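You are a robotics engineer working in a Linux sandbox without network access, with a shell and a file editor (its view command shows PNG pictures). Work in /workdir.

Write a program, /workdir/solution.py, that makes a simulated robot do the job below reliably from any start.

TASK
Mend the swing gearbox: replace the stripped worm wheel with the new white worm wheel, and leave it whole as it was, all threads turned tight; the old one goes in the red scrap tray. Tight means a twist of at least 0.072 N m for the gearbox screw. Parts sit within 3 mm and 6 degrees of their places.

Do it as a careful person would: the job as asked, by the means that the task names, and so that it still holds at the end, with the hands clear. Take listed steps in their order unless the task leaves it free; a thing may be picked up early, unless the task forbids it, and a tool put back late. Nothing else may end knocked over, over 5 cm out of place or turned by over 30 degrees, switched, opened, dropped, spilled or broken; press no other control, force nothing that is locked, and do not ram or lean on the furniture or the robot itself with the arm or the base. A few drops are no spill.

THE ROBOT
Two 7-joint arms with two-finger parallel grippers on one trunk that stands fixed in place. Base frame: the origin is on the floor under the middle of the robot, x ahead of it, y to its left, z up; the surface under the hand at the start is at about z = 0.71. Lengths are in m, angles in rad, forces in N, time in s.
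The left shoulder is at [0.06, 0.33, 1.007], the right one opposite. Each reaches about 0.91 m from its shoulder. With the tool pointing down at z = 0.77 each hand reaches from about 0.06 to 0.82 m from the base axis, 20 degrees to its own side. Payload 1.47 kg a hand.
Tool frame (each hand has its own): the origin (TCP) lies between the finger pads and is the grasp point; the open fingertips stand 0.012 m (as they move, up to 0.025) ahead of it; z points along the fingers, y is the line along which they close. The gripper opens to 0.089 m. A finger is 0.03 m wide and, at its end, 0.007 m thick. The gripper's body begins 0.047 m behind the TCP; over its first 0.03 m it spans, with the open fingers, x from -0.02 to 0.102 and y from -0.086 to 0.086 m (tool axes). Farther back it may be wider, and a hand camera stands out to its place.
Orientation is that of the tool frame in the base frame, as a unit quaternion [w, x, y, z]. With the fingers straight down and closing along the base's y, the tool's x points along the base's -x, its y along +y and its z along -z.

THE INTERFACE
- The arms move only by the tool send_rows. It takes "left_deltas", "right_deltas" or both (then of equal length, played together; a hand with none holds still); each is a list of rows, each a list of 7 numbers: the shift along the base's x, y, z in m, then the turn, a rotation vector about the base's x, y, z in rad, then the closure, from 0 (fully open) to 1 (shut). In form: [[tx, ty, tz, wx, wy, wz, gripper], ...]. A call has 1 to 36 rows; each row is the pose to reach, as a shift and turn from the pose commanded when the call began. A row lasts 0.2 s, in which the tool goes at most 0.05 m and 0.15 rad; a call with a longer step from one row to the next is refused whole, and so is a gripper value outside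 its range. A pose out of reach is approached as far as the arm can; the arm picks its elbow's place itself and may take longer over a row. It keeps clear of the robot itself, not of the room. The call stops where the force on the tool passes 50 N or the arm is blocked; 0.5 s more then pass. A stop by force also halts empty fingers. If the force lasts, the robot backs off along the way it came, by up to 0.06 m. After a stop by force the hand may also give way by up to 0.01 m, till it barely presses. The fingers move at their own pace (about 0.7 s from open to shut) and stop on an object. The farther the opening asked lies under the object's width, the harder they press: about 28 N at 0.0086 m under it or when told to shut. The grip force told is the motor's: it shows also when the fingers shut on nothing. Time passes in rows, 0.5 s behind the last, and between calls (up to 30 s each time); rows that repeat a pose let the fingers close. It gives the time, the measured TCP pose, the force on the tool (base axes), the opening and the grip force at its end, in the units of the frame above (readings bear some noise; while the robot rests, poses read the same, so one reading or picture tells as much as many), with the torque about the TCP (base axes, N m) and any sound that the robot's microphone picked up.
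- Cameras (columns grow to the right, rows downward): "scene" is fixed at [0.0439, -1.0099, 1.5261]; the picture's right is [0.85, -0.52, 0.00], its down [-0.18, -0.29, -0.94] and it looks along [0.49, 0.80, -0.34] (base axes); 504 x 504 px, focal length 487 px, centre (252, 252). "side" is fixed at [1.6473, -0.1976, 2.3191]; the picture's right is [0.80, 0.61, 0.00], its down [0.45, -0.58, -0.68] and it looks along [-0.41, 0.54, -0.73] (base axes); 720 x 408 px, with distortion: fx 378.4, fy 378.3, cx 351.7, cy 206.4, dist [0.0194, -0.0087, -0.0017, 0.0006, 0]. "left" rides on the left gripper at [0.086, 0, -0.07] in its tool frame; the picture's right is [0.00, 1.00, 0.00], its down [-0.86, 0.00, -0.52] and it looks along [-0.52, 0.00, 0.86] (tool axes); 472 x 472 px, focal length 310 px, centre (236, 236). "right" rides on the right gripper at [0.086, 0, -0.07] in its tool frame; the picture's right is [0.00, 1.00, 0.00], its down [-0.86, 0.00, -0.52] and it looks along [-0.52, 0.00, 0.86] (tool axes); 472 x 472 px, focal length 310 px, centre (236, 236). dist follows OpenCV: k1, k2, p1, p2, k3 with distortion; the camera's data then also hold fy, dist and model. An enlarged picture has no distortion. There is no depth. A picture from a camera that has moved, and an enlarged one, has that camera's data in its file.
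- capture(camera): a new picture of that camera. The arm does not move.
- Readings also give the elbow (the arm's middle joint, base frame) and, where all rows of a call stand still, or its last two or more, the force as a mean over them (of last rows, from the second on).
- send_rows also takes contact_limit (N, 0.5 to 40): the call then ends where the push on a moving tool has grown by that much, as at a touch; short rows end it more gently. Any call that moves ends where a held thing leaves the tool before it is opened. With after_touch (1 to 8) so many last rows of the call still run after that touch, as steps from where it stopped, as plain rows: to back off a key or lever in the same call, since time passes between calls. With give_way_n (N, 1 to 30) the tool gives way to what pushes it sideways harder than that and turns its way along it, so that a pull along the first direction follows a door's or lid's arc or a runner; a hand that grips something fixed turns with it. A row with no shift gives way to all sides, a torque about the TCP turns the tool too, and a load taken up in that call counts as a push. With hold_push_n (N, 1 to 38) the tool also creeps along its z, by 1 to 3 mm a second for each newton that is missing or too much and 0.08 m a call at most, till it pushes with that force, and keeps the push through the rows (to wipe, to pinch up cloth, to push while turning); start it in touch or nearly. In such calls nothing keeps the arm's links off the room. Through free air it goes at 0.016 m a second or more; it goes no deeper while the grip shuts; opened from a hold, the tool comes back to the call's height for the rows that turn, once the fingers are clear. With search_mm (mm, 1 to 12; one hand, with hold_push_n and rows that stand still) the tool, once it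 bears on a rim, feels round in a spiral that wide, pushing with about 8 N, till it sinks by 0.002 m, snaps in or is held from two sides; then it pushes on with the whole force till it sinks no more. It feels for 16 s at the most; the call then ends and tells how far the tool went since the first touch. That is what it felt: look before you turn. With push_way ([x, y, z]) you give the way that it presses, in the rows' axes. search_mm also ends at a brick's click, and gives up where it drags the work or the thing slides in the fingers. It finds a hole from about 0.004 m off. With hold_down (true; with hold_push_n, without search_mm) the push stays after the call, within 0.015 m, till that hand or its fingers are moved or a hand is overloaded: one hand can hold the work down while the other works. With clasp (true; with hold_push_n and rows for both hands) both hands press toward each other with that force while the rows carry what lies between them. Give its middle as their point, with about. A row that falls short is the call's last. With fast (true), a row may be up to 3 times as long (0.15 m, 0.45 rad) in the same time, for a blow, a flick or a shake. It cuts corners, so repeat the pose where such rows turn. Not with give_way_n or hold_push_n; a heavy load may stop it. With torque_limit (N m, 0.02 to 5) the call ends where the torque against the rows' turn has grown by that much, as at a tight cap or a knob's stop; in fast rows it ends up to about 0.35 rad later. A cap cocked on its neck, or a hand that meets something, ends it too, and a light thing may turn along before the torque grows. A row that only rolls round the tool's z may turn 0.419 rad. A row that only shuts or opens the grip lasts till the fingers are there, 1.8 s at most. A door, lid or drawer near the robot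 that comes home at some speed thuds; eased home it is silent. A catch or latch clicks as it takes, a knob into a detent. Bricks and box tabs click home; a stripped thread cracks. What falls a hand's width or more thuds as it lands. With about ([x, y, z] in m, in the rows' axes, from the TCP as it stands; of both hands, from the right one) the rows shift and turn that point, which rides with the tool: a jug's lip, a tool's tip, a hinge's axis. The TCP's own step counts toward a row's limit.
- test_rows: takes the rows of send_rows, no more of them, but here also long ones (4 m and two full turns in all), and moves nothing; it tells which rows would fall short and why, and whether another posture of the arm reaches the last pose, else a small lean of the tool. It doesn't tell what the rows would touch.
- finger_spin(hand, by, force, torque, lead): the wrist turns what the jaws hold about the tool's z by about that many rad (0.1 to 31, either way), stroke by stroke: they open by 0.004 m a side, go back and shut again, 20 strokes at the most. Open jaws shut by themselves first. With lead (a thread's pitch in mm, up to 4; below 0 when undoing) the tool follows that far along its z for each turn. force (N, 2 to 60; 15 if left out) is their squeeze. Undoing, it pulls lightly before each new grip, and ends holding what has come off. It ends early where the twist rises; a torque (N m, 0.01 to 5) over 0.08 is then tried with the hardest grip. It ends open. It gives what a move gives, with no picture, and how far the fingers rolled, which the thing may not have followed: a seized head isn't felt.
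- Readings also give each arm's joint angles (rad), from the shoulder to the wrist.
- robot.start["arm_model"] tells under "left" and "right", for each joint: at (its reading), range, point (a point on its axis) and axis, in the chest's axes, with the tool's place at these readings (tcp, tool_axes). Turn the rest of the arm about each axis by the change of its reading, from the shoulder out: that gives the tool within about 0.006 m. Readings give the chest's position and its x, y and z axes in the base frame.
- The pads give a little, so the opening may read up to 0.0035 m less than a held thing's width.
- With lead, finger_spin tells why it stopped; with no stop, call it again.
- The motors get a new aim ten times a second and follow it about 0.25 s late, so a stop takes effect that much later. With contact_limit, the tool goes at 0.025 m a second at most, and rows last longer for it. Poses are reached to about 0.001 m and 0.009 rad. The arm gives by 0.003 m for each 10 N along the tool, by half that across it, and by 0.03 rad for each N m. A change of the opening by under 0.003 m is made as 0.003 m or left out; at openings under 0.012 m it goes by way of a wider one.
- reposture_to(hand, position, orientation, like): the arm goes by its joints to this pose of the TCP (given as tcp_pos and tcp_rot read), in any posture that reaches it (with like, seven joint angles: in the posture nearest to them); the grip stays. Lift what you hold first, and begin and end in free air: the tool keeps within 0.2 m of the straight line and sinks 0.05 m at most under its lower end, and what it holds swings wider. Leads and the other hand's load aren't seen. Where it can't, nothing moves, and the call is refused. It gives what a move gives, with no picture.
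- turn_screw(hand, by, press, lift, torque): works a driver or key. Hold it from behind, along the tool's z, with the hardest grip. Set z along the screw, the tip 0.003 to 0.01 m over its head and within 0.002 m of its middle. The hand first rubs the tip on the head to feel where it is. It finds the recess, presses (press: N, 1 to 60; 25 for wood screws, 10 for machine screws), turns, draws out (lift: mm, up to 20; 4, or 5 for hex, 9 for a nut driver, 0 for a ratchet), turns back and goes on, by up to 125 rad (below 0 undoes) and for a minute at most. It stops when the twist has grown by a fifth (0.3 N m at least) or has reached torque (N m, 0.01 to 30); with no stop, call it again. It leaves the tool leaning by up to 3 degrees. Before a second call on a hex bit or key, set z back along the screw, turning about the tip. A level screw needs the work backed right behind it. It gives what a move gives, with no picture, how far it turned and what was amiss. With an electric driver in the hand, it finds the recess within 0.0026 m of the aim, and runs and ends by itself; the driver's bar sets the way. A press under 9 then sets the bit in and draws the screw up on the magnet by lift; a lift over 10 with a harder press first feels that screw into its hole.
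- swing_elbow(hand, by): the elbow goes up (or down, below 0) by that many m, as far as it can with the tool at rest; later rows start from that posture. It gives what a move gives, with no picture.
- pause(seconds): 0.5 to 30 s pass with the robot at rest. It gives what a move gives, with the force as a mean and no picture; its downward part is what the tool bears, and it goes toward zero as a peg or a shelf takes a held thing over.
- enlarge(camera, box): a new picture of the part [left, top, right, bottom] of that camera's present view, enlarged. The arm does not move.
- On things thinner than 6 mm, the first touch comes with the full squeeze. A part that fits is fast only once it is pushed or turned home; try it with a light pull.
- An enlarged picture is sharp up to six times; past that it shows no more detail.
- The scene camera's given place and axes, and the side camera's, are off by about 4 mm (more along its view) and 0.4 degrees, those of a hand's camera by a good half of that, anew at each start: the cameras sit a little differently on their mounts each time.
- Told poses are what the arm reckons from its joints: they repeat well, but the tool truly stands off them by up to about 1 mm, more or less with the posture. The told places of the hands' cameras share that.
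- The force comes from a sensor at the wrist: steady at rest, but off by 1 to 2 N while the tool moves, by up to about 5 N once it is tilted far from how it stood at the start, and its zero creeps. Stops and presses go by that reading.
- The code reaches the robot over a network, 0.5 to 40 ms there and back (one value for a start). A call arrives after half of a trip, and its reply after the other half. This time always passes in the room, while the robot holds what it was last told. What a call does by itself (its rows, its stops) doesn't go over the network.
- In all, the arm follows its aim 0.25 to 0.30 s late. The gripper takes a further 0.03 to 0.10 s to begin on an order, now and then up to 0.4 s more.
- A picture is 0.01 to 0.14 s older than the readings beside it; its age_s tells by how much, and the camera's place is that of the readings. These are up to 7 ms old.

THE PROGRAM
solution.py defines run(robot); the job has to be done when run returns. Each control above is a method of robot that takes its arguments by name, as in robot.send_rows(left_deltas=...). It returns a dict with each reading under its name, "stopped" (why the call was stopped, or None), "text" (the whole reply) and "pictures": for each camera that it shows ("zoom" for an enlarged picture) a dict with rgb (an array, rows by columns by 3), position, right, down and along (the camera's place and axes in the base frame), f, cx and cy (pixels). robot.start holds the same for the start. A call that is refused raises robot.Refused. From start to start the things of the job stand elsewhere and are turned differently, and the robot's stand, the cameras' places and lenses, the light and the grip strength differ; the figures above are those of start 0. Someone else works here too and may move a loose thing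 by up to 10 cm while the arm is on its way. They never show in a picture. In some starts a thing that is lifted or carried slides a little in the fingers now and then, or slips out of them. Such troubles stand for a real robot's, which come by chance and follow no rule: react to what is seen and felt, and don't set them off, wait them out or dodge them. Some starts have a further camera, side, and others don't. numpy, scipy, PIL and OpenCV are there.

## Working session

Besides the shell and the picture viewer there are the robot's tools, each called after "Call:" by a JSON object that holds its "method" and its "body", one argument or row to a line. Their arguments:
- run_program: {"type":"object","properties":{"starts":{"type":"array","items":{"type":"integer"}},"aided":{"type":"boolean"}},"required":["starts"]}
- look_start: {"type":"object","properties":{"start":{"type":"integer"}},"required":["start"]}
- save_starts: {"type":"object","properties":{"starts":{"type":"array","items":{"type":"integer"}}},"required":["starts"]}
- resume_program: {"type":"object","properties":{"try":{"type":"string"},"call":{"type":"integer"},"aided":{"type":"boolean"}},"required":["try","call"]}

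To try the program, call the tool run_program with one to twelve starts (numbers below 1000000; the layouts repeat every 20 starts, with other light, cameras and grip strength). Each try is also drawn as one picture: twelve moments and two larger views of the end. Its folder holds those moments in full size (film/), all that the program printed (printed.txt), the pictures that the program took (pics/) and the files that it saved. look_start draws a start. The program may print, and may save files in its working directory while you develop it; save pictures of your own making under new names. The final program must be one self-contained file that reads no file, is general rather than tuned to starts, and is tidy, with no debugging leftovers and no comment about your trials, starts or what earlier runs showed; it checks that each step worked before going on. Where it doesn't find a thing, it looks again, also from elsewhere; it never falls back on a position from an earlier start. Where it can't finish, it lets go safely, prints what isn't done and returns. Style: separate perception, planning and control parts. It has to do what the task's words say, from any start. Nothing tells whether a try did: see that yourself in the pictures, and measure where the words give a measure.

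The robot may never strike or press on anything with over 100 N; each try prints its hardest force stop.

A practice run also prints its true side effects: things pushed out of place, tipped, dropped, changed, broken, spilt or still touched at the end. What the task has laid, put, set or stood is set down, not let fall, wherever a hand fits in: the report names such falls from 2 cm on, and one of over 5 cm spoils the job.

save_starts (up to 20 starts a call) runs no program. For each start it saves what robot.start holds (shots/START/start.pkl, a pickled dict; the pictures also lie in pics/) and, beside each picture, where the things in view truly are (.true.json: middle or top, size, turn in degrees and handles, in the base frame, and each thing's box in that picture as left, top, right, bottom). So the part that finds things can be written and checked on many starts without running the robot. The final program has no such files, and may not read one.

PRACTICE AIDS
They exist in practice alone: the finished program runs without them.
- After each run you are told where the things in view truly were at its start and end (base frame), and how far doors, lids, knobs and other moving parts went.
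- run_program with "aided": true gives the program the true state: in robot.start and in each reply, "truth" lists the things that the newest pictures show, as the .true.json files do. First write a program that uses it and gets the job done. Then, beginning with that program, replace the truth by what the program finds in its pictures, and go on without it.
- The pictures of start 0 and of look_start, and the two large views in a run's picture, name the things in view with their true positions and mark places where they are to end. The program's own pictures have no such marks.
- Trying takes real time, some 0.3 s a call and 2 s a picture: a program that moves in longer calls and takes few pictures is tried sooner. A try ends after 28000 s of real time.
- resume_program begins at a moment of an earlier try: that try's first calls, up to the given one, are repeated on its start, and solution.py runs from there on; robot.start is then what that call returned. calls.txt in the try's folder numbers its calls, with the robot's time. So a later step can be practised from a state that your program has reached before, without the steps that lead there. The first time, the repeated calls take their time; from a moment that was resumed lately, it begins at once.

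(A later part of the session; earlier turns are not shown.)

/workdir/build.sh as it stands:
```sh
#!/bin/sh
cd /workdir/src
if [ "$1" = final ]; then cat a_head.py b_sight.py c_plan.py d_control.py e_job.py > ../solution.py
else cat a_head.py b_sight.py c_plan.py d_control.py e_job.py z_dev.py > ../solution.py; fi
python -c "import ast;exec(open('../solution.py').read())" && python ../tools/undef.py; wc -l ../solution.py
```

```bash
cd /workdir && sed -n 626,1133p src/e_job.py
```

```text
class Screwdriver:
    """Brings the driver into the right hand, works it, and lays it back in its cradle.

    The right hand can pick it up only by the side, but has to work it from behind: the left hand
    holds it by its neck while the right one changes between the two grips. The handle is oval, so
    that its width between the fingers depends on how it has rolled.
    """

    def __init__(self, scout):
        self.scout, self.left, self.right = scout, scout.left, scout.right
        self.taken = self.from_behind = False
        self.tip = DRIVER_REACH * UP
        self.misses = 0

    @property
    def neck(self):
        return handover_place(self.scout.cradle)

    def is_in(self, arm):
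        return self.taken and arm.holds(HANDLE_WIDTH, play=0.008)

    def lift(self, place, heading, lean):
        """Take the lying driver by its handle, with the fingers at a place or as near to it as they get."""
        right = self.right
        right.travel(place + 0.045 * UP, heading, place[2] + 0.16, HANDLE_GAP)
        if right.move(lean=lean, contact_limit=8) or right.touch(place, 4, slow=0.02):
            right.move(right.aim + 0.003 * UP)
        if right.place[2] < place[2] + 0.015:
            right.grip(0)
        self.taken, self.from_behind = True, False
        if not self.is_in(right):
            right.grip(HANDLE_GAP)
            raise Missing("the fingers did not find the screwdriver")
        right.rise(right.aim[2] + 0.04 + 0.08 * length(lean), step=0.01)

    def lay(self, *grip):
        right, (place, heading, _) = self.right, handle_pose(self.scout.cradle, *grip)
        right.travel(place + 0.035 * UP, heading)
        right.touch(place - 0.009 * UP, 3, slow=0.024)
        right.grip(HANDLE_GAP)
        right.rise(CRUISE)
        self.scout.driver, self.taken = self.scout.cradle, False

    def tidy(self):
        """See that the driver lies in its cradle, and bring it there if it does not."""
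        scout = self.scout
        for _ in range(4):
            seen = scout.locate_driver()
            if seen.lies_like(scout.cradle):
                return
            grips = handle_grips(seen, scout.cradle, fixtures(scout.gearbox, scout.cradle))
            grip = grips[self.misses % len(grips)]
            place, heading, lean = handle_pose(seen, *grip)
            self.misses += 1
            self.lift(place - 0.005 * UP, heading, lean)
            self.misses = 0
            self.lay(*grip)
        raise Unfinished("the screwdriver does not lie in its cradle")

    def hand_to_left(self):
        left, right = self.left, self.right
        if self.from_behind:
            self.raise_tip()
            right.move(self.neck + 0.06 * UP, -np.pi / 2, np.zeros(3))
        else:
            place, lean = crosswise_pose(self.neck)
            right.travel(self.neck + [0.02, -0.19, -0.05], -np.pi / 2)
            right.follow([right.pose(place - [0, 0.05, 0], lean=lean), right.pose(place, lean=lean)])
        left.travel(self.neck + [0, 0.26, 0.02], np.pi / 2, gap=0.06)
        left.move(self.neck + [0, 0.16, 0], lean=[-np.pi / 2, 0, 0])
        left.move(self.neck + [0, 0.06, 0])
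        left.touch(self.neck + [0, 0.008, 0], 4)
        left.grip(0)
        if not self.is_in(left):
            self.withdraw_left()
            raise Missing("the left hand has missed the screwdriver")
        right.grip(0.055)

    def withdraw_left(self):
        self.left.grip(0.06)
        self.left.move(self.neck + [0, 0.16, 0])
        self.left.rest()

    def take_from_left(self, from_behind):
        right = self.right
        place, lean = (self.neck + 0.06 * UP, np.zeros(3)) if from_behind else crosswise_pose(self.neck)
        right.move(place, lean=lean, dwell=2)
        right.grip(0)
        if not self.is_in(right):
            right.grip(0.055)
            raise Missing("the right hand has missed the screwdriver")
        self.from_behind = from_behind
        self.withdraw_left()

    def fetch(self):
        if not self.is_in(self.left) and not self.is_in(self.right):
            self.tidy()
            self.lift(*handle_pose(self.scout.driver.cradled()))
        if self.is_in(self.right) and not self.from_behind:
            self.hand_to_left()
        if not self.is_in(self.right):
            self.take_from_left(from_behind=True)

    def put_down(self):
        """Lay the driver in its cradle if a hand holds it."""
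        right = self.right
        if self.is_in(right) and self.from_behind:
            self.hand_to_left()
        if self.is_in(self.left):
            self.take_from_left(from_behind=False)
        if self.is_in(right):
            if length(right.lean) > 1:
                right.follow([right.pose(right.aim - [0, 0.05, 0]),
                              right.pose(self.neck + [0.02, -0.19, -0.05], lean=np.zeros(3))])
            self.lay()

    @property
    def tip_place(self):
        return self.right.place + self.right.axes @ self.tip

    def bring_tip(self, goal, heading, dwell=0):
        place, lean = driver_pose(goal, self.tip, heading)
        self.right.move(place, heading, lean, dwell=dwell)

    def raise_tip(self):
        self.bring_tip(at(self.tip_place, max(self.tip_place[2], TIP_CRUISE)), self.right.heading)

    def carry_tip(self, goal, heading):
        self.raise_tip()
        self.bring_tip(at(goal, TIP_CRUISE), heading)
        self.bring_tip(goal, heading, dwell=1)

    def measure_tip(self, heading):
        """Find the driver's tip in the tool's axes: its length by touch, the rest by sight."""
        arm, board = self.right, board_spot(self.scout.cradle)
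        self.carry_tip(at(board, BOARD_TOP + 0.03), heading)
        if not arm.touch(arm.aim - 0.042 * UP, 2, slow=0.02):
            raise Unfinished("the screwdriver's tip is not to be felt")
        ahead = (arm.place[2] - BOARD_TOP + 0.0005) / -arm.axes[2, 2]
        for aside in (0.02, -0.02):
            self.bring_tip(at(board + aside * unit(heading), BOARD_TOP + 0.06), heading, dwell=1)
            near = arm.place + ahead * arm.axes[:, 2]
            view = arm.look(near, 0.02)
            pixel = find_tip(view, near)
            if pixel is not None:
                eye, ray = (view.eye - arm.place) @ arm.axes, view.ray(pixel) @ arm.axes
                self.tip = eye + ray * (ahead - eye[2]) / ray[2]
                return
        raise Unfinished("the screwdriver's tip is not to be seen")

    def aim_at(self, screw):
        """Bring the driver's tip just over a screw's head."""
        head = at(self.scout.gearbox.holes[screw], HEAD_TOP + self.scout.lifts[screw])
        heading = azimuth("right", head) + 1.4
        self.measure_tip(heading)
        self.carry_tip(head + 0.03 * UP, heading)
        head, score = find_part(self.right.look(head, 0.02), SCREW, head, 0.006, by_colour=False)[0]
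        if score < 0.6:
            raise Unfinished("a screw's head is not to be seen")
        for _ in range(5):
            self.bring_tip(head + 0.006 * UP, heading)
            if length((self.tip_place - head)[:2]) < 0.0008:
                break

    def loosen(self, screw):
        self.aim_at(screw)
        self.right.turn_screw(by=-4, press=PRESS, lift=4)
        self.bring_tip(self.tip_place + 0.02 * UP, self.right.heading)

    def tighten(self, screw):
        """Drive a screw home and turn on till the wrist feels it tight; tells whether it did."""
        arm, tight = self.right, False
        self.aim_at(screw)
        if "twist" in arm.turn_screw(by=60, press=PRESS, lift=4, torque=0.12):
            slack = arm.twist
            arm.stay(5, hold_push_n=PRESS)
            while arm.roll < 2.85 and arm.twist - slack < TIGHT_TWIST:
                arm.move(heading=arm.heading - 0.1, dwell=1, steady=True)
            tight = arm.twist - slack >= TIGHT_TWIST and self.tip_place[2] < HEAD_TOP
            self.scout.lifts[screw] = 0.0
            arm.move(heading=arm.heading + 0.05, steady=True)
        self.bring_tip(self.tip_place + 0.02 * UP, arm.heading)
        return tight


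class Screws:
    """The cover's three screws: the fingers spin and carry them, the driver makes them tight."""

    def __init__(self, scout, fitter, driver):
        self.scout, self.right, self.driver = scout, scout.right, driver
        self.fitter, self.gleaner = fitter, fitter.gleaner
        self.carried = None
        self.slack = [0, 1, 2]

    def sight(self, screw):
        """The gearbox as it is now, with a screw seen in its hole."""
        gearbox = self.scout.inspect()[1]
        if not gearbox.visible[screw]:
            self.lose(screw, gearbox.holes[screw])
            raise Missing("a screw is not in its hole")
        return gearbox

    def close_in(self, screw):
        """Bring the open fingers down around a screw's head till they touch the cover; returns their place."""
        arm, gearbox = self.right, self.sight(screw)
        xy = gearbox.holes[screw]
        arm.travel(at(xy, HEAD_TOP + FINGERTIP + 0.014), screw_heading(gearbox, screw),
                   SPINDLE_TOP + FINGERTIP + 0.015, SCREW.open_gap)
        arm.touch(at(xy, PLATE_TOP + FINGERTIP - 0.003), 3)
        if abs(arm.place[2] - FINGERTIP - PLATE_TOP) > 0.0025:
            raise Unfinished("the fingers do not get down around a screw's head")
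        return at(xy, arm.place[2])

    def stroke(self, low, way):
        """Turn a screw by one stroke of the wrist, up (way 1) or down (-1); tells whether the fingers hold it."""
        arm, gap = self.right, SCREW.open_gap
        first, last = (azimuth("right", low) + end * way * HALF_STROKE for end in (-1, 1))
        start, end = (low, low + STROKE_RISE * UP)[::way]
        try:
            arm.follow([arm.pose(gap=gap), arm.pose(start, first, gap=gap),
                        arm.pose(start, first, gap=0), arm.pose(end, last, gap=0)], steady=True)
        except Unfinished:
            arm.grip(gap)
            return False
        return arm.laden

    def spin(self, screw, way, strokes):
        """Turn a screw in its thread by some strokes, and feel how high it then stands."""
        arm, lifts = self.right, self.scout.lifts
        plate = self.close_in(screw)
        arm.move(plate + 0.0006 * UP, steady=True)
        for _ in range(strokes):
            if not self.stroke(plate + 0.0006 * UP, way):
                break
        arm.grip(SCREW.open_gap)
        arm.rise(HEAD_TOP + FINGERTIP + 0.014)
        arm.grip(0)
        arm.touch(plate + lifts[screw] * (way > 0) * UP, 2)
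        lifts[screw] = float(np.clip(arm.place[2] - plate[2] - 0.003, 0, THREAD))
        arm.rest()

    def undo(self, screw):
        """Turn a screw up to the last turns of its thread; the driver starts one that the fingers cannot."""
        lifts = self.scout.lifts
        for tries in range(6):
            before = lifts[screw]
            if before > THREAD / 2:
                return
            self.spin(screw, 1, int((THREAD - 0.0012 - before) / STROKE_RISE))
            if tries >= 2 and lifts[screw] < before + 0.0005:
                self.driver.fetch()
                self.driver.loosen(screw)
                self.driver.put_down()
        raise Unfinished("a screw does not come loose")

    def draw_out(self, screw):
        """Turn an undone screw on, with a light pull after each stroke, till it comes away in the fingers."""
        arm = self.right
        low = self.close_in(screw) + (HEAD + THREAD - SCREW.depth) * UP
        self.lose(screw, low)
        arm.move(low, steady=True)
        for _ in range(9):
            if not self.stroke(low, 1):
                break
            if arm.draw_up(0.004, 2.5, 0.0007):
                del self.scout.loose[SCREW]
                self.carried, arm.hang = screw, SCREW.hang
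                return
        arm.grip(SCREW.open_gap)
        raise Unfinished("a screw does not come out of its hole")

    def pluck(self, screw):
        """Take a screw out of the rack by its head."""
        arm = self.right
        rack, heading = self.scout.inspect_rack()
        top = at(rack.places[screw], BOARD_TOP + SCREW.height)
        arm.travel(top + (FINGERTIP + 0.03) * UP, heading, gap=SCREW.open_gap)
        self.lose(screw, top)
        self.fitter.grasp(arm, SCREW, top, heading)
        del self.scout.loose[SCREW]
        self.carried = screw
        arm.rise(arm.aim[2] + 0.012, step=0.004)

    def lose(self, screw, near):
        """Note that it is no longer sure where a screw is."""
        self.scout.lifts.pop(screw, None)
        self.scout.racked.discard(screw)
        self.scout.lose(SCREW, near)
        self.carried = None

    def is_in_hole(self, screw):
        """Look whether a screw stands in its hole of the gearbox or of the rack, and note where."""
        scout = self.scout
        scout.lifts[screw] = THREAD
        if scout.inspect()[1].scores[screw] > 0.7:
            return True
        del scout.lifts[screw]
        scout.racked.add(screw)
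        if scout.inspect_rack()[0].scores[screw] > 0.7:
            return True
        scout.racked.remove(screw)
        return False

    def shake_out(self):
        """Open the right hand just over the bench, for a screw can lodge between the fingers' links; tells where."""
        arm, xy = self.right, turning_place(self.scout.cradle)
        arm.travel(at(xy, TABLE + FINGERTIP + 0.012), azimuth("right", xy))
        arm.follow([arm.pose(gap=gap) for gap in np.linspace(arm.gap, FULL_GAP, 20)])
        arm.rise(CRUISE)
        return xy

    def seize_fallen(self):
        """Get the fallen screw into the right hand in such a way that leaning stands it up; returns its tilt."""
        near = self.scout.loose[SCREW].top[:2]
        if not self.scout.examine(self.right, SCREW, near):
            self.scout.lose(SCREW, (near + self.shake_out()) / 2)
        for _ in range(ROUNDS):
            lying = self.scout.locate_fallen(self.right, SCREW)
            pinch = self.gleaner.seize(self.right, SCREW, lying)
            if pinch.righting and lying.tilt < np.pi / 2:
                return lying.tilt
            self.gleaner.turn_over(lying, pinch)
        raise Unfinished("a fallen screw cannot be turned over")

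    def retrieve(self, screw):
        """If a screw has gone astray, find it; one that has fallen is stood in its hole of the gearbox."""
        scout, gleaner = self.scout, self.gleaner
        if SCREW not in scout.loose:
            return
        if not self.is_in_hole(screw):
            tilt, hole = self.seize_fallen(), scout.gearbox.holes[screw]
            heading = gleaner.lean_heading(at(hole, PLATE_TOP + 0.008), tilt)
            beside = hole + 0.006 * unit(bearing(scout.gearbox.centre - hole))
            gleaner.lean_over(at(beside, PLATE_TOP + SCREW.shape.extent(0) + 0.008), heading, tilt)
            self.touch_tip()
            self.feel_in(hole - beside, 0.004)
            scout.lose(SCREW, hole)
            gleaner.withdraw()
            if not self.is_in_hole(screw):
                raise Unfinished("a screw does not stay in its hole")
        del scout.loose[SCREW]

    def touch_tip(self):
        """Touch the held screw's tip down beside a hole, which gauges its length."""
        arm = self.right
        felt = arm.holds(SCREW.width) and arm.touch(arm.aim - 0.022 * UP, 2, slow=0.022)
        if not arm.holds(SCREW.width):
            raise Slipped("a screw has slipped from the hand")
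        if not felt:
            raise Unfinished("a screw's tip is not to be felt")

    def feel_in(self, shift, depth):
        """From where its tip has touched, shift the held screw over a hole and feel it in."""
        arm = self.right
        beside, rim = arm.aim, arm.place[2]
        arm.follow([arm.pose(at(beside, rim + 0.003)), *[arm.pose(at(beside[:2] + shift, rim + 0.003))] * 2])
        if not arm.feel_down(rim - depth, 2, 0.0012, rings=4):
            arm.rise(CRUISE)
            raise Unfinished("a screw does not go into its hole")

    def insert(self, hole, depth, beside, heading):
        """Stand the carried screw in a hole; beside is a direction in which the hole's rim is wide."""
        arm, offset = self.right, 0.008 * unit(beside)
        arm.travel(hole + at(offset, arm.hang + 0.015), heading)
        self.touch_tip()
        top = at(arm.place, hole[2] + SCREW.height)
        seen, score = find_part(arm.look(top, 0.02), HELD_SCREW, top, 0.012, by_colour=False)[0]
        if score > 0.6 and length(seen - top) > 0.002:
            offset = offset + (seen - top)[:2]
        self.feel_in(-offset, depth)
        arm.grip(SCREW.open_gap)
        self.carried = None
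        arm.rise(CRUISE)

    def park(self):
        """Stand the carried screw, if there is one, in the rack."""
        screw = self.carried
        if screw is not None and self.right.holds(SCREW.width):
            rack, heading = self.scout.inspect_rack()
            inward = rack.axis + np.pi * (screw == 2)
            self.insert(at(rack.holes[screw], RACK_TOP), RACK_TOP - BOARD_TOP, inward, heading)
            self.scout.racked.add(screw)
        elif screw is not None:
            self.lose(screw, self.right.place)

    def take_out(self, screw):
        scout = self.scout
        self.retrieve(screw)
        if screw in scout.lifts:
            self.undo(screw)
            self.draw_out(screw)
        self.park()

    def put_in(self, screw):
        """Stand a screw in its hole of the gearbox, unless it is there."""
        scout = self.scout
        self.retrieve(screw)
        if screw in scout.racked:
            self.pluck(screw)
        if self.carried is not None:
            gearbox = scout.inspect()[1]
            hole = gearbox.holes[screw]
            self.insert(at(hole, PLATE_TOP), PLATE_TOP - SCREW.seat, bearing(gearbox.centre - hole),
                        screw_heading(gearbox, screw))
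            scout.lifts[screw] = THREAD

    def run_down(self, screw):
        """Spin a screw most of the way home."""
        lifts = self.scout.lifts
        self.put_in(screw)
        for _ in range(3):
            self.spin(screw, -1, int(lifts[screw] / STROKE_RISE) - 1)
            if lifts[screw] < THREAD / 2:
                self.sight(screw)
                return
        raise Unfinished("a screw does not take its thread")

    def tighten(self):
        if self.slack:
            self.scout.inspect()
            self.driver.fetch()
        while self.slack:
            if not any(self.driver.tighten(self.slack[0]) for _ in range(2)):
                raise Unfinished("a screw could not be turned tight")
            del self.slack[0]
        self.driver.put_down()


# ---------------------------------------------------------------------------------------------
# The job
# ---------------------------------------------------------------------------------------------

ATTEMPTS = 10


class Job:
    """The steps of the repair in their order; each can be begun again after the hands let go."""

    def __init__(self, robot):
        self.troubles = (Unfinished, robot.Refused)
        self.left, self.right = Arm(robot, "left"), Arm(robot, "right")
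        self.scout = Scout(self.left, self.right)
        self.gleaner = Gleaner(self.scout)
        self.fitter = Fitter(self.scout, self.gleaner)
        self.driver = Screwdriver(self.scout)
        self.screws = Screws(self.scout, self.fitter, self.driver)

    def steps(self):
        fitter, screws = self.fitter, self.screws
        return [
            ("find the gearbox, the new wheel and the screwdriver", self.survey),
            ("stand the new wheel ready on the bench", partial(fitter.remove, NEW_WHEEL)),
            ("pull off the knob", partial(fitter.remove, KNOB)),
            *((f"take out screw {screw + 1}", partial(screws.take_out, screw)) for screw in range(3)),
            ("lift off the cover", partial(fitter.remove, COVER)),
            ("take out the collar", partial(fitter.remove, COLLAR)),
            ("take out the stripped wheel and put it in the tray", partial(fitter.scrap, OLD_WHEEL)),
            ("put in the new wheel", partial(fitter.mount, NEW_WHEEL)),
            ("put in the collar", partial(fitter.mount, COLLAR)),
            ("put on the cover", fitter.mount_cover),
            *((f"put in screw {screw + 1}", partial(screws.put_in, screw)) for screw in range(3)),
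            *((f"run down screw {screw + 1}", partial(screws.run_down, screw)) for screw in range(3)),
            ("turn the screws tight", screws.tighten),
            ("press on the knob", fitter.mount_knob),
            ("see that the screwdriver is back in its cradle", self.driver.tidy),
        ]

    def survey(self):
        self.left.rest()
        self.right.rest()
        self.scout.survey()

    def tried(self, action):
        """Do an action; tells whether it worked, and prints why if it did not."""
        try:
            action()
        except self.troubles as trouble:
            print(f"Trouble: {trouble}.")
            return False
        return True

    def let_go(self):
        """Put down whatever the hands hold, and bring them clear of the work."""
        for arm in (self.left, self.right):
            arm.stay(3)
        for action in (self.gleaner.park, self.fitter.park, self.screws.park, self.driver.put_down,
                       self.left.rest, self.right.rest):
            any(self.tried(action) for _ in range(2))

    def attempt(self, step):
        for _ in range(ATTEMPTS):
            if self.tried(step):
                return True
            self.let_go()
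        return False

    def run(self, steps):
        for done, (_, step) in enumerate(steps):
            if not self.attempt(step):
                print("Not done: " + "; ".join(name for name, _ in steps[done:]) + ".")
                return
        self.tried(self.right.rest)
        print("The gearbox is mended.")


def run(robot):
    job = Job(robot)
    job.run(job.steps())
```

```bash
cd /workdir && ls runs | tail -8 && ls runs/060*/ | head -20 && cat tools/lg.py tools/ev.py tools/dev.sh
```

```text
058_start308
059_start308
060_start322
060_start325
060_start328
060_start331
060_start334
060_start337
runs/060_start322/:
calls.txt
film
film.png
log.txt
p010.pkl
p010.png
p011.pkl
p011.png
p013.pkl
p013.png
p019.pkl
p019.png
p021.pkl
p021.png
p023.pkl
p023.png
p025.pkl
p025.png
p027.pkl
import sys,re
# lg.py run first last : compact log view
run=sys.argv[1]; a=int(sys.argv[2]); b=int(sys.argv[3]); w=int(sys.argv[4]) if len(sys.argv)>4 else 170
n=0
for l in open(f'/workdir/runs/{run}/log.txt'):
    l=l.rstrip()
    m=re.match(r'(\d+) ',l)
    if m: n=int(m.group(1))
    if a<=n<=b and not re.match(r'\d+ (enlarge|capture)',l):
        l=l.replace('send_ ','').replace('contact_limit','cl').replace('out of reach, approached as far as the arm can','OOR'); l=re.sub(r'stops so far: \d+( \| )?','',l); l=re.sub(r'head pan[^|]*','',l)
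        print(l[:w])
import sys,re
# ev.py run [first last w]: notes and unusual events only
a=int(sys.argv[2]) if len(sys.argv)>2 else 0; b=int(sys.argv[3]) if len(sys.argv)>3 else 9999; w=int(sys.argv[4]) if len(sys.argv)>4 else 150
n=0;t=0;where=''
for l in open(f'/workdir/runs/{sys.argv[1]}/log.txt'):
    l=l.rstrip(); m=re.match(r'(\d+) (\d+)?',l)
    if m: n=int(m.group(1)); t=m.group(2) or t
    if l.startswith('>>'): where=l[3:].replace('traced>','')
    if not a<=n<=b: continue
    l=l.replace('send_ ','').replace('contact_limit','cl').replace('out of reach, approached as far as the arm can','OOR'); l=re.sub(r'stops so far: \d+( \| )?','',l)
    if l.startswith('##'):
        if not re.search('nest|cutters|leaflet|wire|cloth|rotor|gear scrap',l): print(n,t,'' if 'truth' in l else where[-28:],l[2:w])
    elif re.search(r'OOR|heard|leant|left the tool|blocked|turn_|passed|search',l) and m: print(l[:w+60])
#!/bin/sh
# dev.sh run step[,first] [stop] [experiment file]: build solution.py for a resume
cd /workdir; ./build.sh | grep -v solution.py
{ echo "RESUME=('$1',$2)"; [ -n "$3" ] && echo "STOP_AFTER=$3"; [ -n "$4" ] && cat $4; } >> solution.py
grep "STEP ${2%%,*} " runs/$1/log.txt
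```

```bash
cd /workdir && python3 tools/ev.py 060_start337 60 2000 130 | head -90; cat runs/060_start337/printed.txt | head -40
```

```text
66 105 r 0.4094 -0.0356 0.848 h-0.647 F 0.4 0.0 0.7 Tz 0.01 o 0.0216 J 0.4 0.3 -0.1 0.8 1.39 n=1 heard: pop
75 123 r 0.5118 -0.1252 0.7931 h-0.647 F 0.2 0.6 0.2 Tz 0.01 o 0.0 J 0.3 0.2 -0.1 0.7 1.14 n=3 cl=8 stopped in row 3 (right hand): the held thing left the tool; the commanded pose is now the
75 123 e>park>set_down>travel[knob]  TROUBLE what the right hand held has slipped from it
76 123   truth cream pull knob [0.502, -0.121, 0.722] -1.0 82
77 123   truth cream pull knob [0.505, -0.121, 0.721] 1.0 82
87 138   truth cream pull knob [0.55, -0.141, 0.72] 165.0 78
89 140 >locate_fallen>examine[knob]  find_lying Lying(middle=([ 0.5272, -0.1224, 0.7209]), tilt=(1.5707963267948966), direction=(2.2318909905555913), score=0.222325
91 143 n>search_fallen>search[knob]  find_oddments [([ 0.5509, -0.1371, 0.7209]), ([0.6149, 0.0409, 0.7209]), ([0.4149, 0.0349, 0.7209]), ([ 0.6669, -0.1771, 0.7209
92 143 allen>search>recognise[knob]  find_lying Lying(middle=([ 0.5542, -0.1344, 0.7216]), tilt=(1.361356816555577), direction=(0.6981317007977318), score=1.9465661
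93 143 allen>search>recognise[knob]  find_lying Lying(middle=([0.6154, 0.0453, 0.7209]), tilt=(1.5707963267948966), direction=(2.0943951023931953), score=0.60818636
94 143 allen>search>recognise[knob]  find_lying Lying(middle=([ 0.6751, -0.1684, 0.7209]), tilt=(1.5707963267948966), direction=(4.6753519433476525), score=0.650880
95 143 allen>search>recognise[knob]  find_lying Lying(middle=([ 0.6888, -0.2429, 0.7209]), tilt=(1.5707963267948966), direction=(6.1086523819801535), score=0.668894
96 143 allen>search>recognise[knob]  find_lying Lying(middle=([ 0.747 , -0.2702, 0.717 ]), tilt=(3.141592653589793), direction=(-0.1111111111111111), score=0.751283
97 143 allen>search>recognise[knob]  find_lying Lying(middle=([ 0.6665, -0.0237, 0.7216]), tilt=(1.361356816555577), direction=(4.07767909367528), score=0.617641150
98 143 allen>search>recognise[knob]  find_lying Lying(middle=([ 0.6683, -0.2486, 0.7216]), tilt=(1.361356816555577), direction=(4.363323129985824), score=0.72881400
99 143 allen>search>recognise[knob]  find_lying Lying(middle=([0.5696, 0.0305, 0.7216]), tilt=(1.361356816555577), direction=(1.6448704008689705), score=0.541294276
103 155 arch>recognise>examine[knob]  find_lying Lying(middle=([ 0.5547, -0.1371, 0.7216]), tilt=(1.361356816555577), direction=(0.6610946637606947), score=1.9340571
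110 173 swing r 0.5609 -0.1322 0.9092 h0.662 F -0.1 0.5 -0.1 Tz 0.01 o 0.0216 J -0.1 0.5 -0.2 1.0 -0.16 by=0.2 right hand OOR: row 1
115 183 r 0.4103 -0.3465 0.8378 h1.235 F -0.3 0.2 0.1 Tz 0.0 o 0.0 J 0.1 -0.2 -0.1 0.7 -1.24 n=3 cl=8 stopped in row 2 (right hand): the held thing left the tool; the commanded pose is now t
115 183 r>lay>lean_over>travel[knob]  TROUBLE what the right hand held has slipped from it
116 183   truth cream pull knob [0.366, -0.48, 0.725] -122.0 5
118 184 l 0.3299 0.4499 1.0001 h0.417 F 0.0 0.6 0.1 Tz 0.0 o 0.0 J -0.4 -0.0 -0.0 1.3 0.0 n=3 heard: thud, thud, thud
127 194   truth cream pull knob [0.359, -1.662, 0.01] -142.0 78
129 197 >locate_fallen>examine[knob]  find_lying Lying(middle=([ 0.4234, -0.3378, 0.7216]), tilt=(1.361356816555577), direction=(4.1887902047863905), score=0.2493990
131 202 n>search_fallen>search[knob]  find_oddments [([ 0.6603, -0.2445, 0.7209]), ([ 0.5713, -0.1485, 0.7209]), ([ 0.6583, -0.2185, 0.7209]), ([ 0.5153, -0.1735, 0.
132 202 allen>search>recognise[knob]  find_lying Lying(middle=([ 0.6565, -0.2483, 0.7289]), tilt=(1.5707963267948966), direction=(4.849884868547085), score=0.6764650
133 202 allen>search>recognise[knob]  find_lying Lying(middle=([ 0.5658, -0.1518, 0.7209]), tilt=(1.5707963267948966), direction=(5.447557718219459), score=1.0320489
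134 202 allen>search>recognise[knob]  find_lying Lying(middle=([ 0.6599, -0.2169, 0.7289]), tilt=(1.5707963267948966), direction=(1.9939362512678362), score=0.716616
135 202 allen>search>recognise[knob]  find_lying Lying(middle=([ 0.5186, -0.1882, 0.7216]), tilt=(1.361356816555577), direction=(3.628154392151055), score=0.76688659
136 202 allen>search>recognise[knob]  find_lying Lying(middle=([ 0.6042, -0.2153, 0.7289]), tilt=(1.5707963267948966), direction=(2.1314321394302325), score=0.793915
137 202 allen>search>recognise[knob]  find_lying Lying(middle=([ 0.5599, -0.1572, 0.7289]), tilt=(1.5707963267948966), direction=(5.447557718219459), score=0.9384742
138 202 allen>search>recognise[knob]  find_lying Lying(middle=([ 0.568 , -0.1083, 0.7209]), tilt=(1.5707963267948966), direction=(5.548016569344817), score=0.7170752
139 202 allen>search>recognise[knob]  find_lying Lying(middle=([ 0.5082, -0.1486, 0.7216]), tilt=(1.361356816555577), direction=(2.655030915028531), score=0.28665611
143 216 arch>recognise>examine[knob]  find_lying Lying(middle=([ 0.5729, -0.1659, 0.7209]), tilt=(1.5707963267948966), direction=(2.9670597283903604), score=0.314566
147 223 arch>recognise>examine[knob]  find_lying Lying(middle=([ 0.5545, -0.1687, 0.7216]), tilt=(1.361356816555577), direction=(4.71238898038469), score=0.433598488
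151 229 arch>recognise>examine[knob]  find_lying Lying(middle=([ 0.6015, -0.2279, 0.725 ]), tilt=(3.141592653589793), direction=(0.07407407407407406), score=0.292744
153 232 n>search_fallen>search[knob]  find_oddments [([ 0.2983, -0.2185, 0.7209]), ([ 0.6643, -0.2535, 0.7209]), ([ 0.3123, -0.1525, 0.7209]), ([ 0.2793, -0.2365, 0.
154 232 allen>search>recognise[knob]  find_lying Lying(middle=([ 0.2934, -0.2327, 0.7209]), tilt=(1.5707963267948966), direction=(1.3962634015954636), score=0.373550
155 232 allen>search>recognise[knob]  find_lying Lying(middle=([ 0.6687, -0.2491, 0.7209]), tilt=(1.5707963267948966), direction=(4.638314906310615), score=0.6292896
156 232 allen>search>recognise[knob]  find_lying Lying(middle=([ 0.3107, -0.1541, 0.717 ]), tilt=(3.141592653589793), direction=(0.07407407407407406), score=0.374927
157 232 allen>search>recognise[knob]  find_lying Lying(middle=([ 0.2935, -0.2327, 0.7209]), tilt=(1.5707963267948966), direction=(1.3962634015954636), score=0.388351
158 232 allen>search>recognise[knob]  find_lying Lying(middle=([ 0.2937, -0.2527, 0.7216]), tilt=(1.361356816555577), direction=(4.749426017421727), score=0.31892371
159 232 allen>search>recognise[knob]  find_lying Lying(middle=([ 0.2901, -0.1405, 0.7216]), tilt=(1.361356816555577), direction=(0.9360864400854865), score=0.2750148
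160 232 allen>search>recognise[knob]  find_lying Lying(middle=([ 0.214 , -0.1997, 0.7216]), tilt=(1.361356816555577), direction=(0.10045885112535886), score=0.404382
162 240 n>search_fallen>search[knob]  find_oddments [([ 0.6633, -0.2425, 0.7209]), ([ 0.2253, -0.1675, 0.7209]), ([ 0.3183, -0.4605, 0.7209]), ([ 0.3453, -0.4265, 0.
163 240 allen>search>recognise[knob]  find_lying Lying(middle=([ 0.6715, -0.2289, 0.7209]), tilt=(1.5707963267948966), direction=(3.5276955410256963), score=0.644261
164 240 allen>search>recognise[knob]  find_lying Lying(middle=([ 0.2237, -0.1561, 0.7209]), tilt=(1.5707963267948966), direction=(4.537856055185257), score=0.7093764
165 240 allen>search>recognise[knob]  find_lying Lying(middle=([ 0.3259, -0.4736, 0.7216]), tilt=(1.361356816555577), direction=(3.1786296906268303), score=0.4129221
166 240 allen>search>recognise[knob]  find_lying Lying(middle=([ 0.3442, -0.4341, 0.729 ]), tilt=(0.0), direction=(0.1111111111111111), score=0.3265767991542816)
167 240 allen>search>recognise[knob]  find_lying Lying(middle=([ 0.3424, -0.3716, 0.7209]), tilt=(1.5707963267948966), direction=(1.0471975511965976), score=0.292639
168 240 allen>search>recognise[knob]  find_lying Lying(middle=([ 0.2681, -0.2442, 0.7209]), tilt=(1.5707963267948966), direction=(1.7453292519943295), score=0.406796
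169 240 allen>search>recognise[knob]  find_lying Lying(middle=([ 0.6127, -0.1996, 0.7296]), tilt=(1.361356816555577), direction=(3.2050144676781147), score=0.3650711
170 240 allen>search>recognise[knob]  find_lying Lying(middle=([ 0.3423, -0.3272, 0.717 ]), tilt=(3.141592653589793), direction=(-0.07407407407407408), score=0.30758
174 251 arch>recognise>examine[knob]  find_lying Lying(middle=([ 0.2242, -0.1599, 0.7209]), tilt=(1.5707963267948966), direction=(4.71238898038469), score=0.41139900
176 254 n>search_fallen>search[knob]  find_oddments [([ 0.6593, -0.2185, 0.7209]), ([ 0.5413, -0.5935, 0.7209]), ([ 0.5213, -0.5415, 0.7209]), ([ 0.5633, -0.5795, 0.
177 254 allen>search>recognise[knob]  find_lying Lying(middle=([ 0.6691, -0.2272, 0.7289]), tilt=(1.5707963267948966), direction=(1.3962634015954636), score=0.798094
178 254 allen>search>recognise[knob]  find_lying Lying(middle=([ 0.5945, -0.224 , 0.7296]), tilt=(1.361356816555577), direction=(2.75548976615389), score=0.635871052
180 261 n>search_fallen>search[knob]  find_oddments [([ 0.6593, -0.2425, 0.7209]), ([ 0.4593, -0.3205, 0.7209]), ([ 0.5193, -0.2955, 0.7209]), ([ 0.5183, -0.3215, 0.
181 261 allen>search>recognise[knob]  find_lying Lying(middle=([ 0.6555, -0.2474, 0.7289]), tilt=(1.5707963267948966), direction=(4.812847831510048), score=0.6503644
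182 261 allen>search>recognise[knob]  find_lying Lying(middle=([ 0.4604, -0.3221, 0.7209]), tilt=(1.5707963267948966), direction=(4.50081901814822), score=0.43918651
183 261 allen>search>recognise[knob]  find_lying Lying(middle=([ 0.5234, -0.3415, 0.7296]), tilt=(1.361356816555577), direction=(4.537856055185257), score=0.37547159
184 261 allen>search>recognise[knob]  find_lying Lying(middle=([ 0.6067, -0.17 , 0.7289]), tilt=(1.5707963267948966), direction=(0.0), score=0.3513920307159424)
185 261 allen>search>recognise[knob]  find_lying Lying(middle=([ 0.4598, -0.2828, 0.7216]), tilt=(1.361356816555577), direction=(1.8828251401567253), score=0.3624202
186 261 allen>search>recognise[knob]  find_lying Lying(middle=([ 0.6146, -0.1992, 0.7289]), tilt=(1.5707963267948966), direction=(1.5707963267948966), score=0.406948
187 261 allen>search>recognise[knob]  find_lying Lying(middle=([ 0.5333, -0.1819, 0.7209]), tilt=(1.5707963267948966), direction=(0.38610288743590293), score=0.39609
188 261 allen>search>recognise[knob]  find_lying Lying(middle=([ 0.6644, -0.2991, 0.7216]), tilt=(1.361356816555577), direction=(0.2749917763247918), score=0.4593412
190 272 n>search_fallen>search[knob]  find_oddments [([ 0.3003, -0.2225, 0.7209]), ([ 0.2333, -0.2925, 0.7209]), ([ 0.2983, -0.2875, 0.7209]), ([ 0.3113, -0.3525, 0.
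191 272 allen>search>recognise[knob]  find_lying Lying(middle=([ 0.3019, -0.2198, 0.7209]), tilt=(1.5707963267948966), direction=(0.6981317007977318), score=0.296079
192 272 allen>search>recognise[knob]  find_lying Lying(middle=([ 0.2262, -0.2783, 0.7216]), tilt=(1.361356816555577), direction=(5.722549494544251), score=0.53886747
193 272 allen>search>recognise[knob]  find_lying Lying(middle=([ 0.301 , -0.2886, 0.7209]), tilt=(1.5707963267948966), direction=(4.92395894262116), score=0.32069700
194 272 allen>search>recognise[knob]  find_lying Lying(middle=([ 0.3118, -0.3645, 0.7216]), tilt=(1.361356816555577), direction=(2.5809568409544568), score=0.3155773
195 272 allen>search>recognise[knob]  find_lying Lying(middle=([ 0.3208, -0.3316, 0.7216]), tilt=(1.361356816555577), direction=(2.3059650646296657), score=0.3447893
196 272 allen>search>recognise[knob]  find_lying Lying(middle=([ 0.2275, -0.1162, 0.729 ]), tilt=(0.0), direction=(0.07407407407407406), score=0.7455275058746338)
197 272 allen>search>recognise[knob]  find_lying Lying(middle=([ 0.2764, -0.2484, 0.7209]), tilt=(1.5707963267948966), direction=(1.2851522904843524), score=0.357098
198 272 allen>search>recognise[knob]  find_lying Lying(middle=([ 0.2266, -0.3207, 0.7209]), tilt=(1.5707963267948966), direction=(0.17453292519943295), score=0.40696
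202 283 arch>recognise>examine[knob]  find_lying Lying(middle=([ 0.2258, -0.1152, 0.7209]), tilt=(1.5707963267948966), direction=(0.0), score=0.4168853461742401)
202 283 arch>recognise>examine[knob]  TROUBLE the knob is not to be seen
203 283   truth screws [0.389, -0.074, 0.773] 0
211 291 swing r 0.268 -0.1428 0.9092 h2.108 F 0.2 0.0 0.2 Tz 0.01 o 0.0 J 0.3 0.4 0.3 1.0 -1.62 by=0.2 right hand OOR: row 1
217 300 >locate_fallen>examine[knob]  find_lying Lying(middle=([ 0.4228, -0.3372, 0.7216]), tilt=(1.361356816555577), direction=(4.1253683906980685), score=0.2526329
219 305   truth screws [0.371, -0.016, 0.773] 0 [0.389, -0.074, 0.773] 0 [0.448, -0.055, 0.773] 0
219 305 n>search_fallen>search[knob]  find_oddments [([ 0.6603, -0.2435, 0.7209]), ([ 0.5703, -0.1515, 0.7209]), ([ 0.6583, -0.2175, 0.7209]), ([ 0.5193, -0.2975, 0.
220 305 allen>search>recognise[knob]  find_lying Lying(middle=([ 0.6565, -0.2484, 0.7289]), tilt=(1.5707963267948966), direction=(4.812847831510048), score=0.6964210
221 305 allen>search>recognise[knob]  find_lying Lying(middle=([ 0.5643, -0.1548, 0.7209]), tilt=(1.5707963267948966), direction=(5.447557718219459), score=0.9099992
222 305 allen>search>recognise[knob]  find_lying Lying(middle=([ 0.6588, -0.2202, 0.7296]), tilt=(1.361356816555577), direction=(2.0943951023931953), score=0.7200223
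223 305 allen>search>recognise[knob]  find_lying Lying(middle=([ 0.5585, -0.1598, 0.7289]), tilt=(1.5707963267948966), direction=(5.447557718219459), score=0.8961510
224 305 allen>search>recognise[knob]  find_lying Lying(middle=([ 0.5217, -0.1866, 0.7216]), tilt=(1.361356816555577), direction=(3.628154392151055), score=0.87580513
225 305 allen>search>recognise[knob]  find_lying Lying(middle=([ 0.5686, -0.1094, 0.7209]), tilt=(1.5707963267948966), direction=(5.484594755256496), score=0.7039704
226 305 allen>search>recognise[knob]  find_lying Lying(middle=([ 0.6026, -0.218 , 0.7289]), tilt=(1.5707963267948966), direction=(2.1314321394302325), score=0.746098
230 319 arch>recognise>examine[knob]  find_lying Lying(middle=([ 0.5561, -0.1684, 0.7216]), tilt=(1.361356816555577), direction=(4.749426017421727), score=0.41270047
call 75 experiment>remove>park>set_down>travel[knob]: what the right hand held has slipped from it
call 115 experiment>remove>fetch>pick_up>stand_up>turn_over>lay>lean_over>travel[knob]: what the right hand held has slipped from it
call 202 experiment>remove>fetch>pick_up>stand_up>locate_fallen>search_fallen>search>recognise>examine[knob]: the knob is not to be seen
call 305 experiment>remove>fetch>pick_up>stand_up>locate_fallen>search_fallen>search>recognise>examine[knob]: the knob is not to be seen
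call 394 experiment>remove>fetch>pick_up>stand_up>locate_fallen>search_fallen>search>recognise>examine[knob]: the knob is not to be seen
call 480 experiment>remove>fetch>pick_up>stand_up>locate_fallen>search_fallen>search>recognise[knob]: the knob is not to be seen
call 572 experiment>remove>fetch>pick_up>stand_up>locate_fallen>search_fallen>search>recognise>examine[knob]: the knob is not to be seen
call 663 experiment>remove>fetch>pick_up>stand_up>locate_fallen>search_fallen>search>recognise>examine[knob]: the knob is not to be seen
call 754 experiment>remove>fetch>pick_up>stand_up>locate_fallen>search_fallen>search>recognise>examine[knob]: the knob is not to be seen
call 846 experiment>remove>fetch>pick_up>stand_up>locate_fallen>search_fallen>search>recognise>examine[knob]: the knob is not to be seen
Not done: pull off the knob; take out screw 1; take out screw 2; take out screw 3; lift off the cover; take out the collar; take out the stripped wheel and put it in the tray.
call 903 experiment>fetch>pick_up>stand_up>turn_over>lean_heading>rest>reposture>arrange[white wheel]: there is no room to turn a fallen part over
call 940 experiment>fetch>pick_up>stand_up>turn_over>lean_heading>rest>reposture>arrange[white wheel]: there is no room to turn a fallen part over
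call 948 experiment>let_go>park>lay>lean_over>travel[white wheel]: what the right hand held has slipped from it
call 983 experiment>fetch>pick_up>stand_up>turn_over>lean_heading>rest>reposture>arrange[white wheel]: there is no room to turn a fallen part over
call 1020 experiment>fetch>pick_up>stand_up>turn_over>lean_heading>rest>reposture>arrange[white wheel]: there is no room to turn a fallen part over
call 1057 experiment>fetch>pick_up>stand_up>turn_over>lean_heading>rest>reposture>arrange[white wheel]: there is no room to turn a fallen part over
call 1094 experiment>fetch>pick_up>stand_up>turn_over>lean_heading>rest>reposture>arrange[white wheel]: there is no room to turn a fallen part over
call 1102 experiment>let_go>park>lay>lean_over>travel[white wheel]: what the right hand held has slipped from it
call 1163 experiment>fetch>pick_up>stand_up>locate_fallen>search_fallen>search>recognise[white wheel]: the white wheel is not to be seen
call 1226 experiment>fetch>pick_up>stand_up>locate_fallen>search_fallen>search>recognise[white wheel]: the white wheel is not to be seen
call 1290 experiment>fetch>pick_up>stand_up>locate_fallen>search_fallen>search>recognise[white wheel]: the white wheel is not to be seen
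call 1352 experiment>fetch>pick_up>stand_up>locate_fallen>search_fallen>search>recognise[white wheel]: the white wheel is not to be seen
white wheel LOST 876 1362 [([-0.066, -0.233, 0.012], 108)]
calls 1362 cpu 521Traceback (most recent call last):
  File "/workdir/tools/ev.py", line 12, in <module>
    if not re.search('nest|cutters|leaflet|wire|cloth|rotor|gear scrap',l): print(n,t,'' if 'truth' in l else where[-28:],l[2:w])
                                                                            ~~~~~^^^^^^^^^^^^^^^^^^^^^^^^^^^^^^^^^^^^^^^^^^^^^^^^
BrokenPipeError: [Errno 32] Broken pipe
```

```bash
cd /workdir && cat src/z_dev.py
```

```text
# ------------------------------- development tail -------------------------------
import pickle, traceback, sys, time
RESUME=None      # (run folder, step index)
SLIP_STOP=False
STOP_AFTER=None  # last step index to do
np.set_printoptions(precision=4, suppress=True, linewidth=200)
def _stack(depth):
    f=sys._getframe(depth); names=[]; part=None
    while f:
        n=f.f_code.co_name
        if f.f_code.co_filename==_stack.__code__.co_filename and n not in('run','call','follow','move','look','<lambda>','<listcomp>','<genexpr>','_run','wrapped','tried','attempt','d_tried','d_attempt'): names.append(n)
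        if part is None and isinstance(f.f_locals.get('part'),Part): part=f.f_locals['part'].name
        f=f.f_back
    return '>'.join(names[::-1])+(f'[{part}]' if part else '')
class Logged:
    SKIP=('time_s','left_','right_','chest','right joints','left joints','head pan')
    def __init__(s,robot):
        s.r=robot; s.start=robot.start; s.Refused=robot.Refused; s.f=open('log.txt','w'); s.n=0; s.known={}; s.where=''; s.truth=None; s.job=None; s.screws=None
    def note(s,*a): print('##',*a,file=s.f,flush=True)
    def watch(s,truth):
        for t in truth or []:
            if 'centre' in t and 'yaw' in t and t['name']!='gearbox screw':
                o=s.known.get(t['name'])
                if o is None or np.linalg.norm(np.array(o['centre'])-t['centre'])>0.0025 or abs(o.get('tilt',0)-t.get('tilt',0))>1 or abs(o['yaw']-t['yaw'])>2:
                    s.note('truth',t['name'],t['centre'],t.get('yaw'),t.get('tilt')); s.known[t['name']]=t
        sc=sorted((t['centre'],t['tilt']) for t in truth or [] if t['name']=='gearbox screw')
        if sc and sc!=s.screws: s.note('truth screws',*[f"{c} {t}" for c,t in sc]); s.screws=sc
    def __getattr__(s,name):
        fn=getattr(s.r,name)
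        def call(**kw):
            w=_stack(1)
            if w!=s.where: print('>>',w,file=s.f); s.where=w
            try: d=fn(**kw)
            except s.Refused as e: s.n+=1; print(s.n,'REFUSED',name,e,file=s.f,flush=True); raise
            s.n+=1
            side='left' if ('left_deltas' in kw or kw.get('hand')=='left' or kw.get('camera')=='left') else 'right'
            ex=' | '.join(l for l in d.get('text','').split('\n') if not l.startswith(s.SKIP) and not l.startswith('stops so far')).replace("the force on the tool changed by as much as was asked; the commanded pose now lies on the row's line, as far along as the tool got",'touch')
            opts={k:(len(v) if k.endswith('deltas') else v) for k,v in kw.items() if k not in('hand','camera','position','orientation','like')}
            if side+'_tcp_pos' in d:
                q=d[side+'_tcp_rot']; h=bearing(Rotation.from_quat([*q[1:],q[0]]).as_matrix()[:,0]); J=d[side+'_joint angles']
                print(s.n,f"{d['time_s']:.0f}",name[:5],side[0],*d[side+'_tcp_pos'],f'h{h:.3f}','F',*d[side+'_ft_force'],'Tz',d[side+'_torque'][2],'o',d[side+'_opening'],'J',round(J[0],1),round(J[2],1),round(J[4],1),round(J[5],1),round(J[6],2),' '.join(f"{k.replace('left_deltas','n').replace('right_deltas','n')}={v}" for k,v in opts.items()),ex[:400],file=s.f,flush=True)
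            else: print(s.n,name,side[0],ex[:300] if name=='test_rows' else '',file=s.f,flush=True)
            if name in('capture','enlarge'):
                arm=getattr(s.job,side); s.truth=d.get('truth')
                for p in d['pictures'].values():
                    q={k:v for k,v in p.items() if k!='rgb'}
                    q['position']=q['position']-arm.level*UP
                    q.update(truth=d.get('truth'),label=w,side=side,tcp=arm.place,axes=arm.axes,opening=arm.opening,gains=arm.camera.gains,mount=arm.camera.mount)
                    pickle.dump(q,open(f'p{s.n:03d}.pkl','wb')); cv2.imwrite(f'p{s.n:03d}.png',p['rgb'][:,:,::-1])
                s.watch(d.get('truth'))
            return d
        return call
def _names(robot):
    n={k:v for k,v in globals().items() if isinstance(v,Part) or (isinstance(v,type) and v.__module__==Job.__module__)}
    n.update(robot=robot,Refused=robot.Refused); return n
def _save(job,robot,path):
    ids={id(v):k for k,v in _names(robot).items()}
    class P(pickle.Pickler):
        def persistent_id(s,o): return ids.get(id(o))
    for a in (job.left,job.right): a.reply={k:v for k,v in a.reply.items() if k not in('pictures',)}
    P(open(path,'wb')).dump((robot.n,job))
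def _load(robot,path):
    names=_names(robot)
    class U(pickle.Unpickler):
        def persistent_load(s,k): return names[k]
    return U(open(path,'rb')).load()
def experiment(job,robot): return False
def run(robot):
    robot=Logged(robot); robot.watch(robot.start.get('truth')); G=globals()
    def spy(owner,name,extra=None):
        fn=owner[name] if isinstance(owner,dict) else getattr(owner,name)
        def wrapped(*a,**k):
            r=fn(*a,**k); robot.note(name,str(extra(a,r) if extra else r).replace('array','').replace('np.float64','').replace('\n','').replace('  ',' ')[:260]); return r
        if isinstance(owner,dict): owner[name]=wrapped
        else: setattr(owner,name,wrapped)
    for n in ('find_part','find_tray','find_driver','find_tip','crossing','find_edge','find_lying','find_oddments'): spy(G,n)
    spy(G,'find_pattern',lambda a,r: f"{r.centre} {r.axis:.4f} sc {r.scores.round(2)} off {(1000*np.linalg.norm(r.places-r.holes,axis=1)).round(1)}")
    spy(Screws,'spin',lambda a,r: (a[1:],{k:round(1000*v,1) for k,v in a[0].scout.lifts.items()}))
    spy(Arm,'feel_top'); spy(Screwdriver,'measure_tip',lambda a,r:a[0].tip); spy(Arm,'bear',lambda a,r:a[0].force-a[0].unloaded); spy(Screwdriver,'tighten'); spy(Camera,'calibrate',lambda a,r:(r,a[0].mount)); spy(Arm,'feel_down',lambda a,r:(r,round(1000*(a[0].place[2]-a[1]),1)))
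    def d_tried(self,action):
        try: action()
        except self.troubles as trouble:
            robot.where0=robot.where; robot.note('TROUBLE',trouble); print(f'call {robot.n} {robot.where}: {trouble}')
            for arm in (self.right,self.left): arm.look()
            if isinstance(trouble,Slipped) and SLIP_STOP and (self.fitter.carried or self.screws.carried is not None or 'tighten' not in robot.where0):
                _save(self,robot,'state99.pkl'); robot.note('STEP',99,'after call',robot.n)
                arm=self.left if 'left hand' in str(trouble) else self.right
                arm.stay(5); xy=arm.place[:2].copy()
                (self.right if arm is self.left else self.left).rest()
                for place,heading in list(lookouts(arm.side,xy))[:3]: arm.travel(place,heading); arm.look()
                raise Exception('slip stop')
            return False
        return True
    Job.tried=d_tried
    first=0
    if RESUME:
        first=RESUME[1]; robot.n,job=_load(robot,f'/workdir/runs/{RESUME[0]}/state{first}.pkl')
    else: job=Job(robot)
    robot.job=job
    for a in (job.left,job.right):
        if not hasattr(a,'model'): a.model=pickle.load(open('/workdir/shots/8/start.pkl','rb'))['arm_model'][a.side]
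        if np.ndim(a.unloaded)==0: a.unloaded=a.force; a.hang=0.034
    if not hasattr(job.scout,'cradle'): job.scout.cradle=job.driver.__dict__.get('cradle') or job.scout.driver; job.driver.tip=DRIVER_REACH*UP
    if not hasattr(job,'gleaner'):
        job.gleaner=job.fitter.gleaner=job.screws.gleaner=Gleaner(job.scout)
        for st in job.scout.loose.values(): st.fallen=not st.gauged
    if not hasattr(job.driver,'misses'): job.driver.misses=0; job.driver.taken=True
    if RESUME and RESUME[1]==99: job.let_go()
    if RESUME and len(RESUME)>2: first=RESUME[2]
    attempt=Job.attempt; count=[first]
    def d_attempt(self,step):
        robot.note('STEP',count[0],'after call',robot.n); _save(self,robot,f'state{count[0]}.pkl'); count[0]+=1
        return attempt(self,step)
    Job.attempt=d_attempt
    try:
        if not experiment(job,robot): job.run(job.steps()[first:None if STOP_AFTER is None else STOP_AFTER+1])
    except Exception as e: robot.note('CRASH',traceback.format_exc()); print('CRASH',repr(e),robot.n,robot.where)
    print('calls',robot.n,'cpu %.0f'%time.process_time())
```

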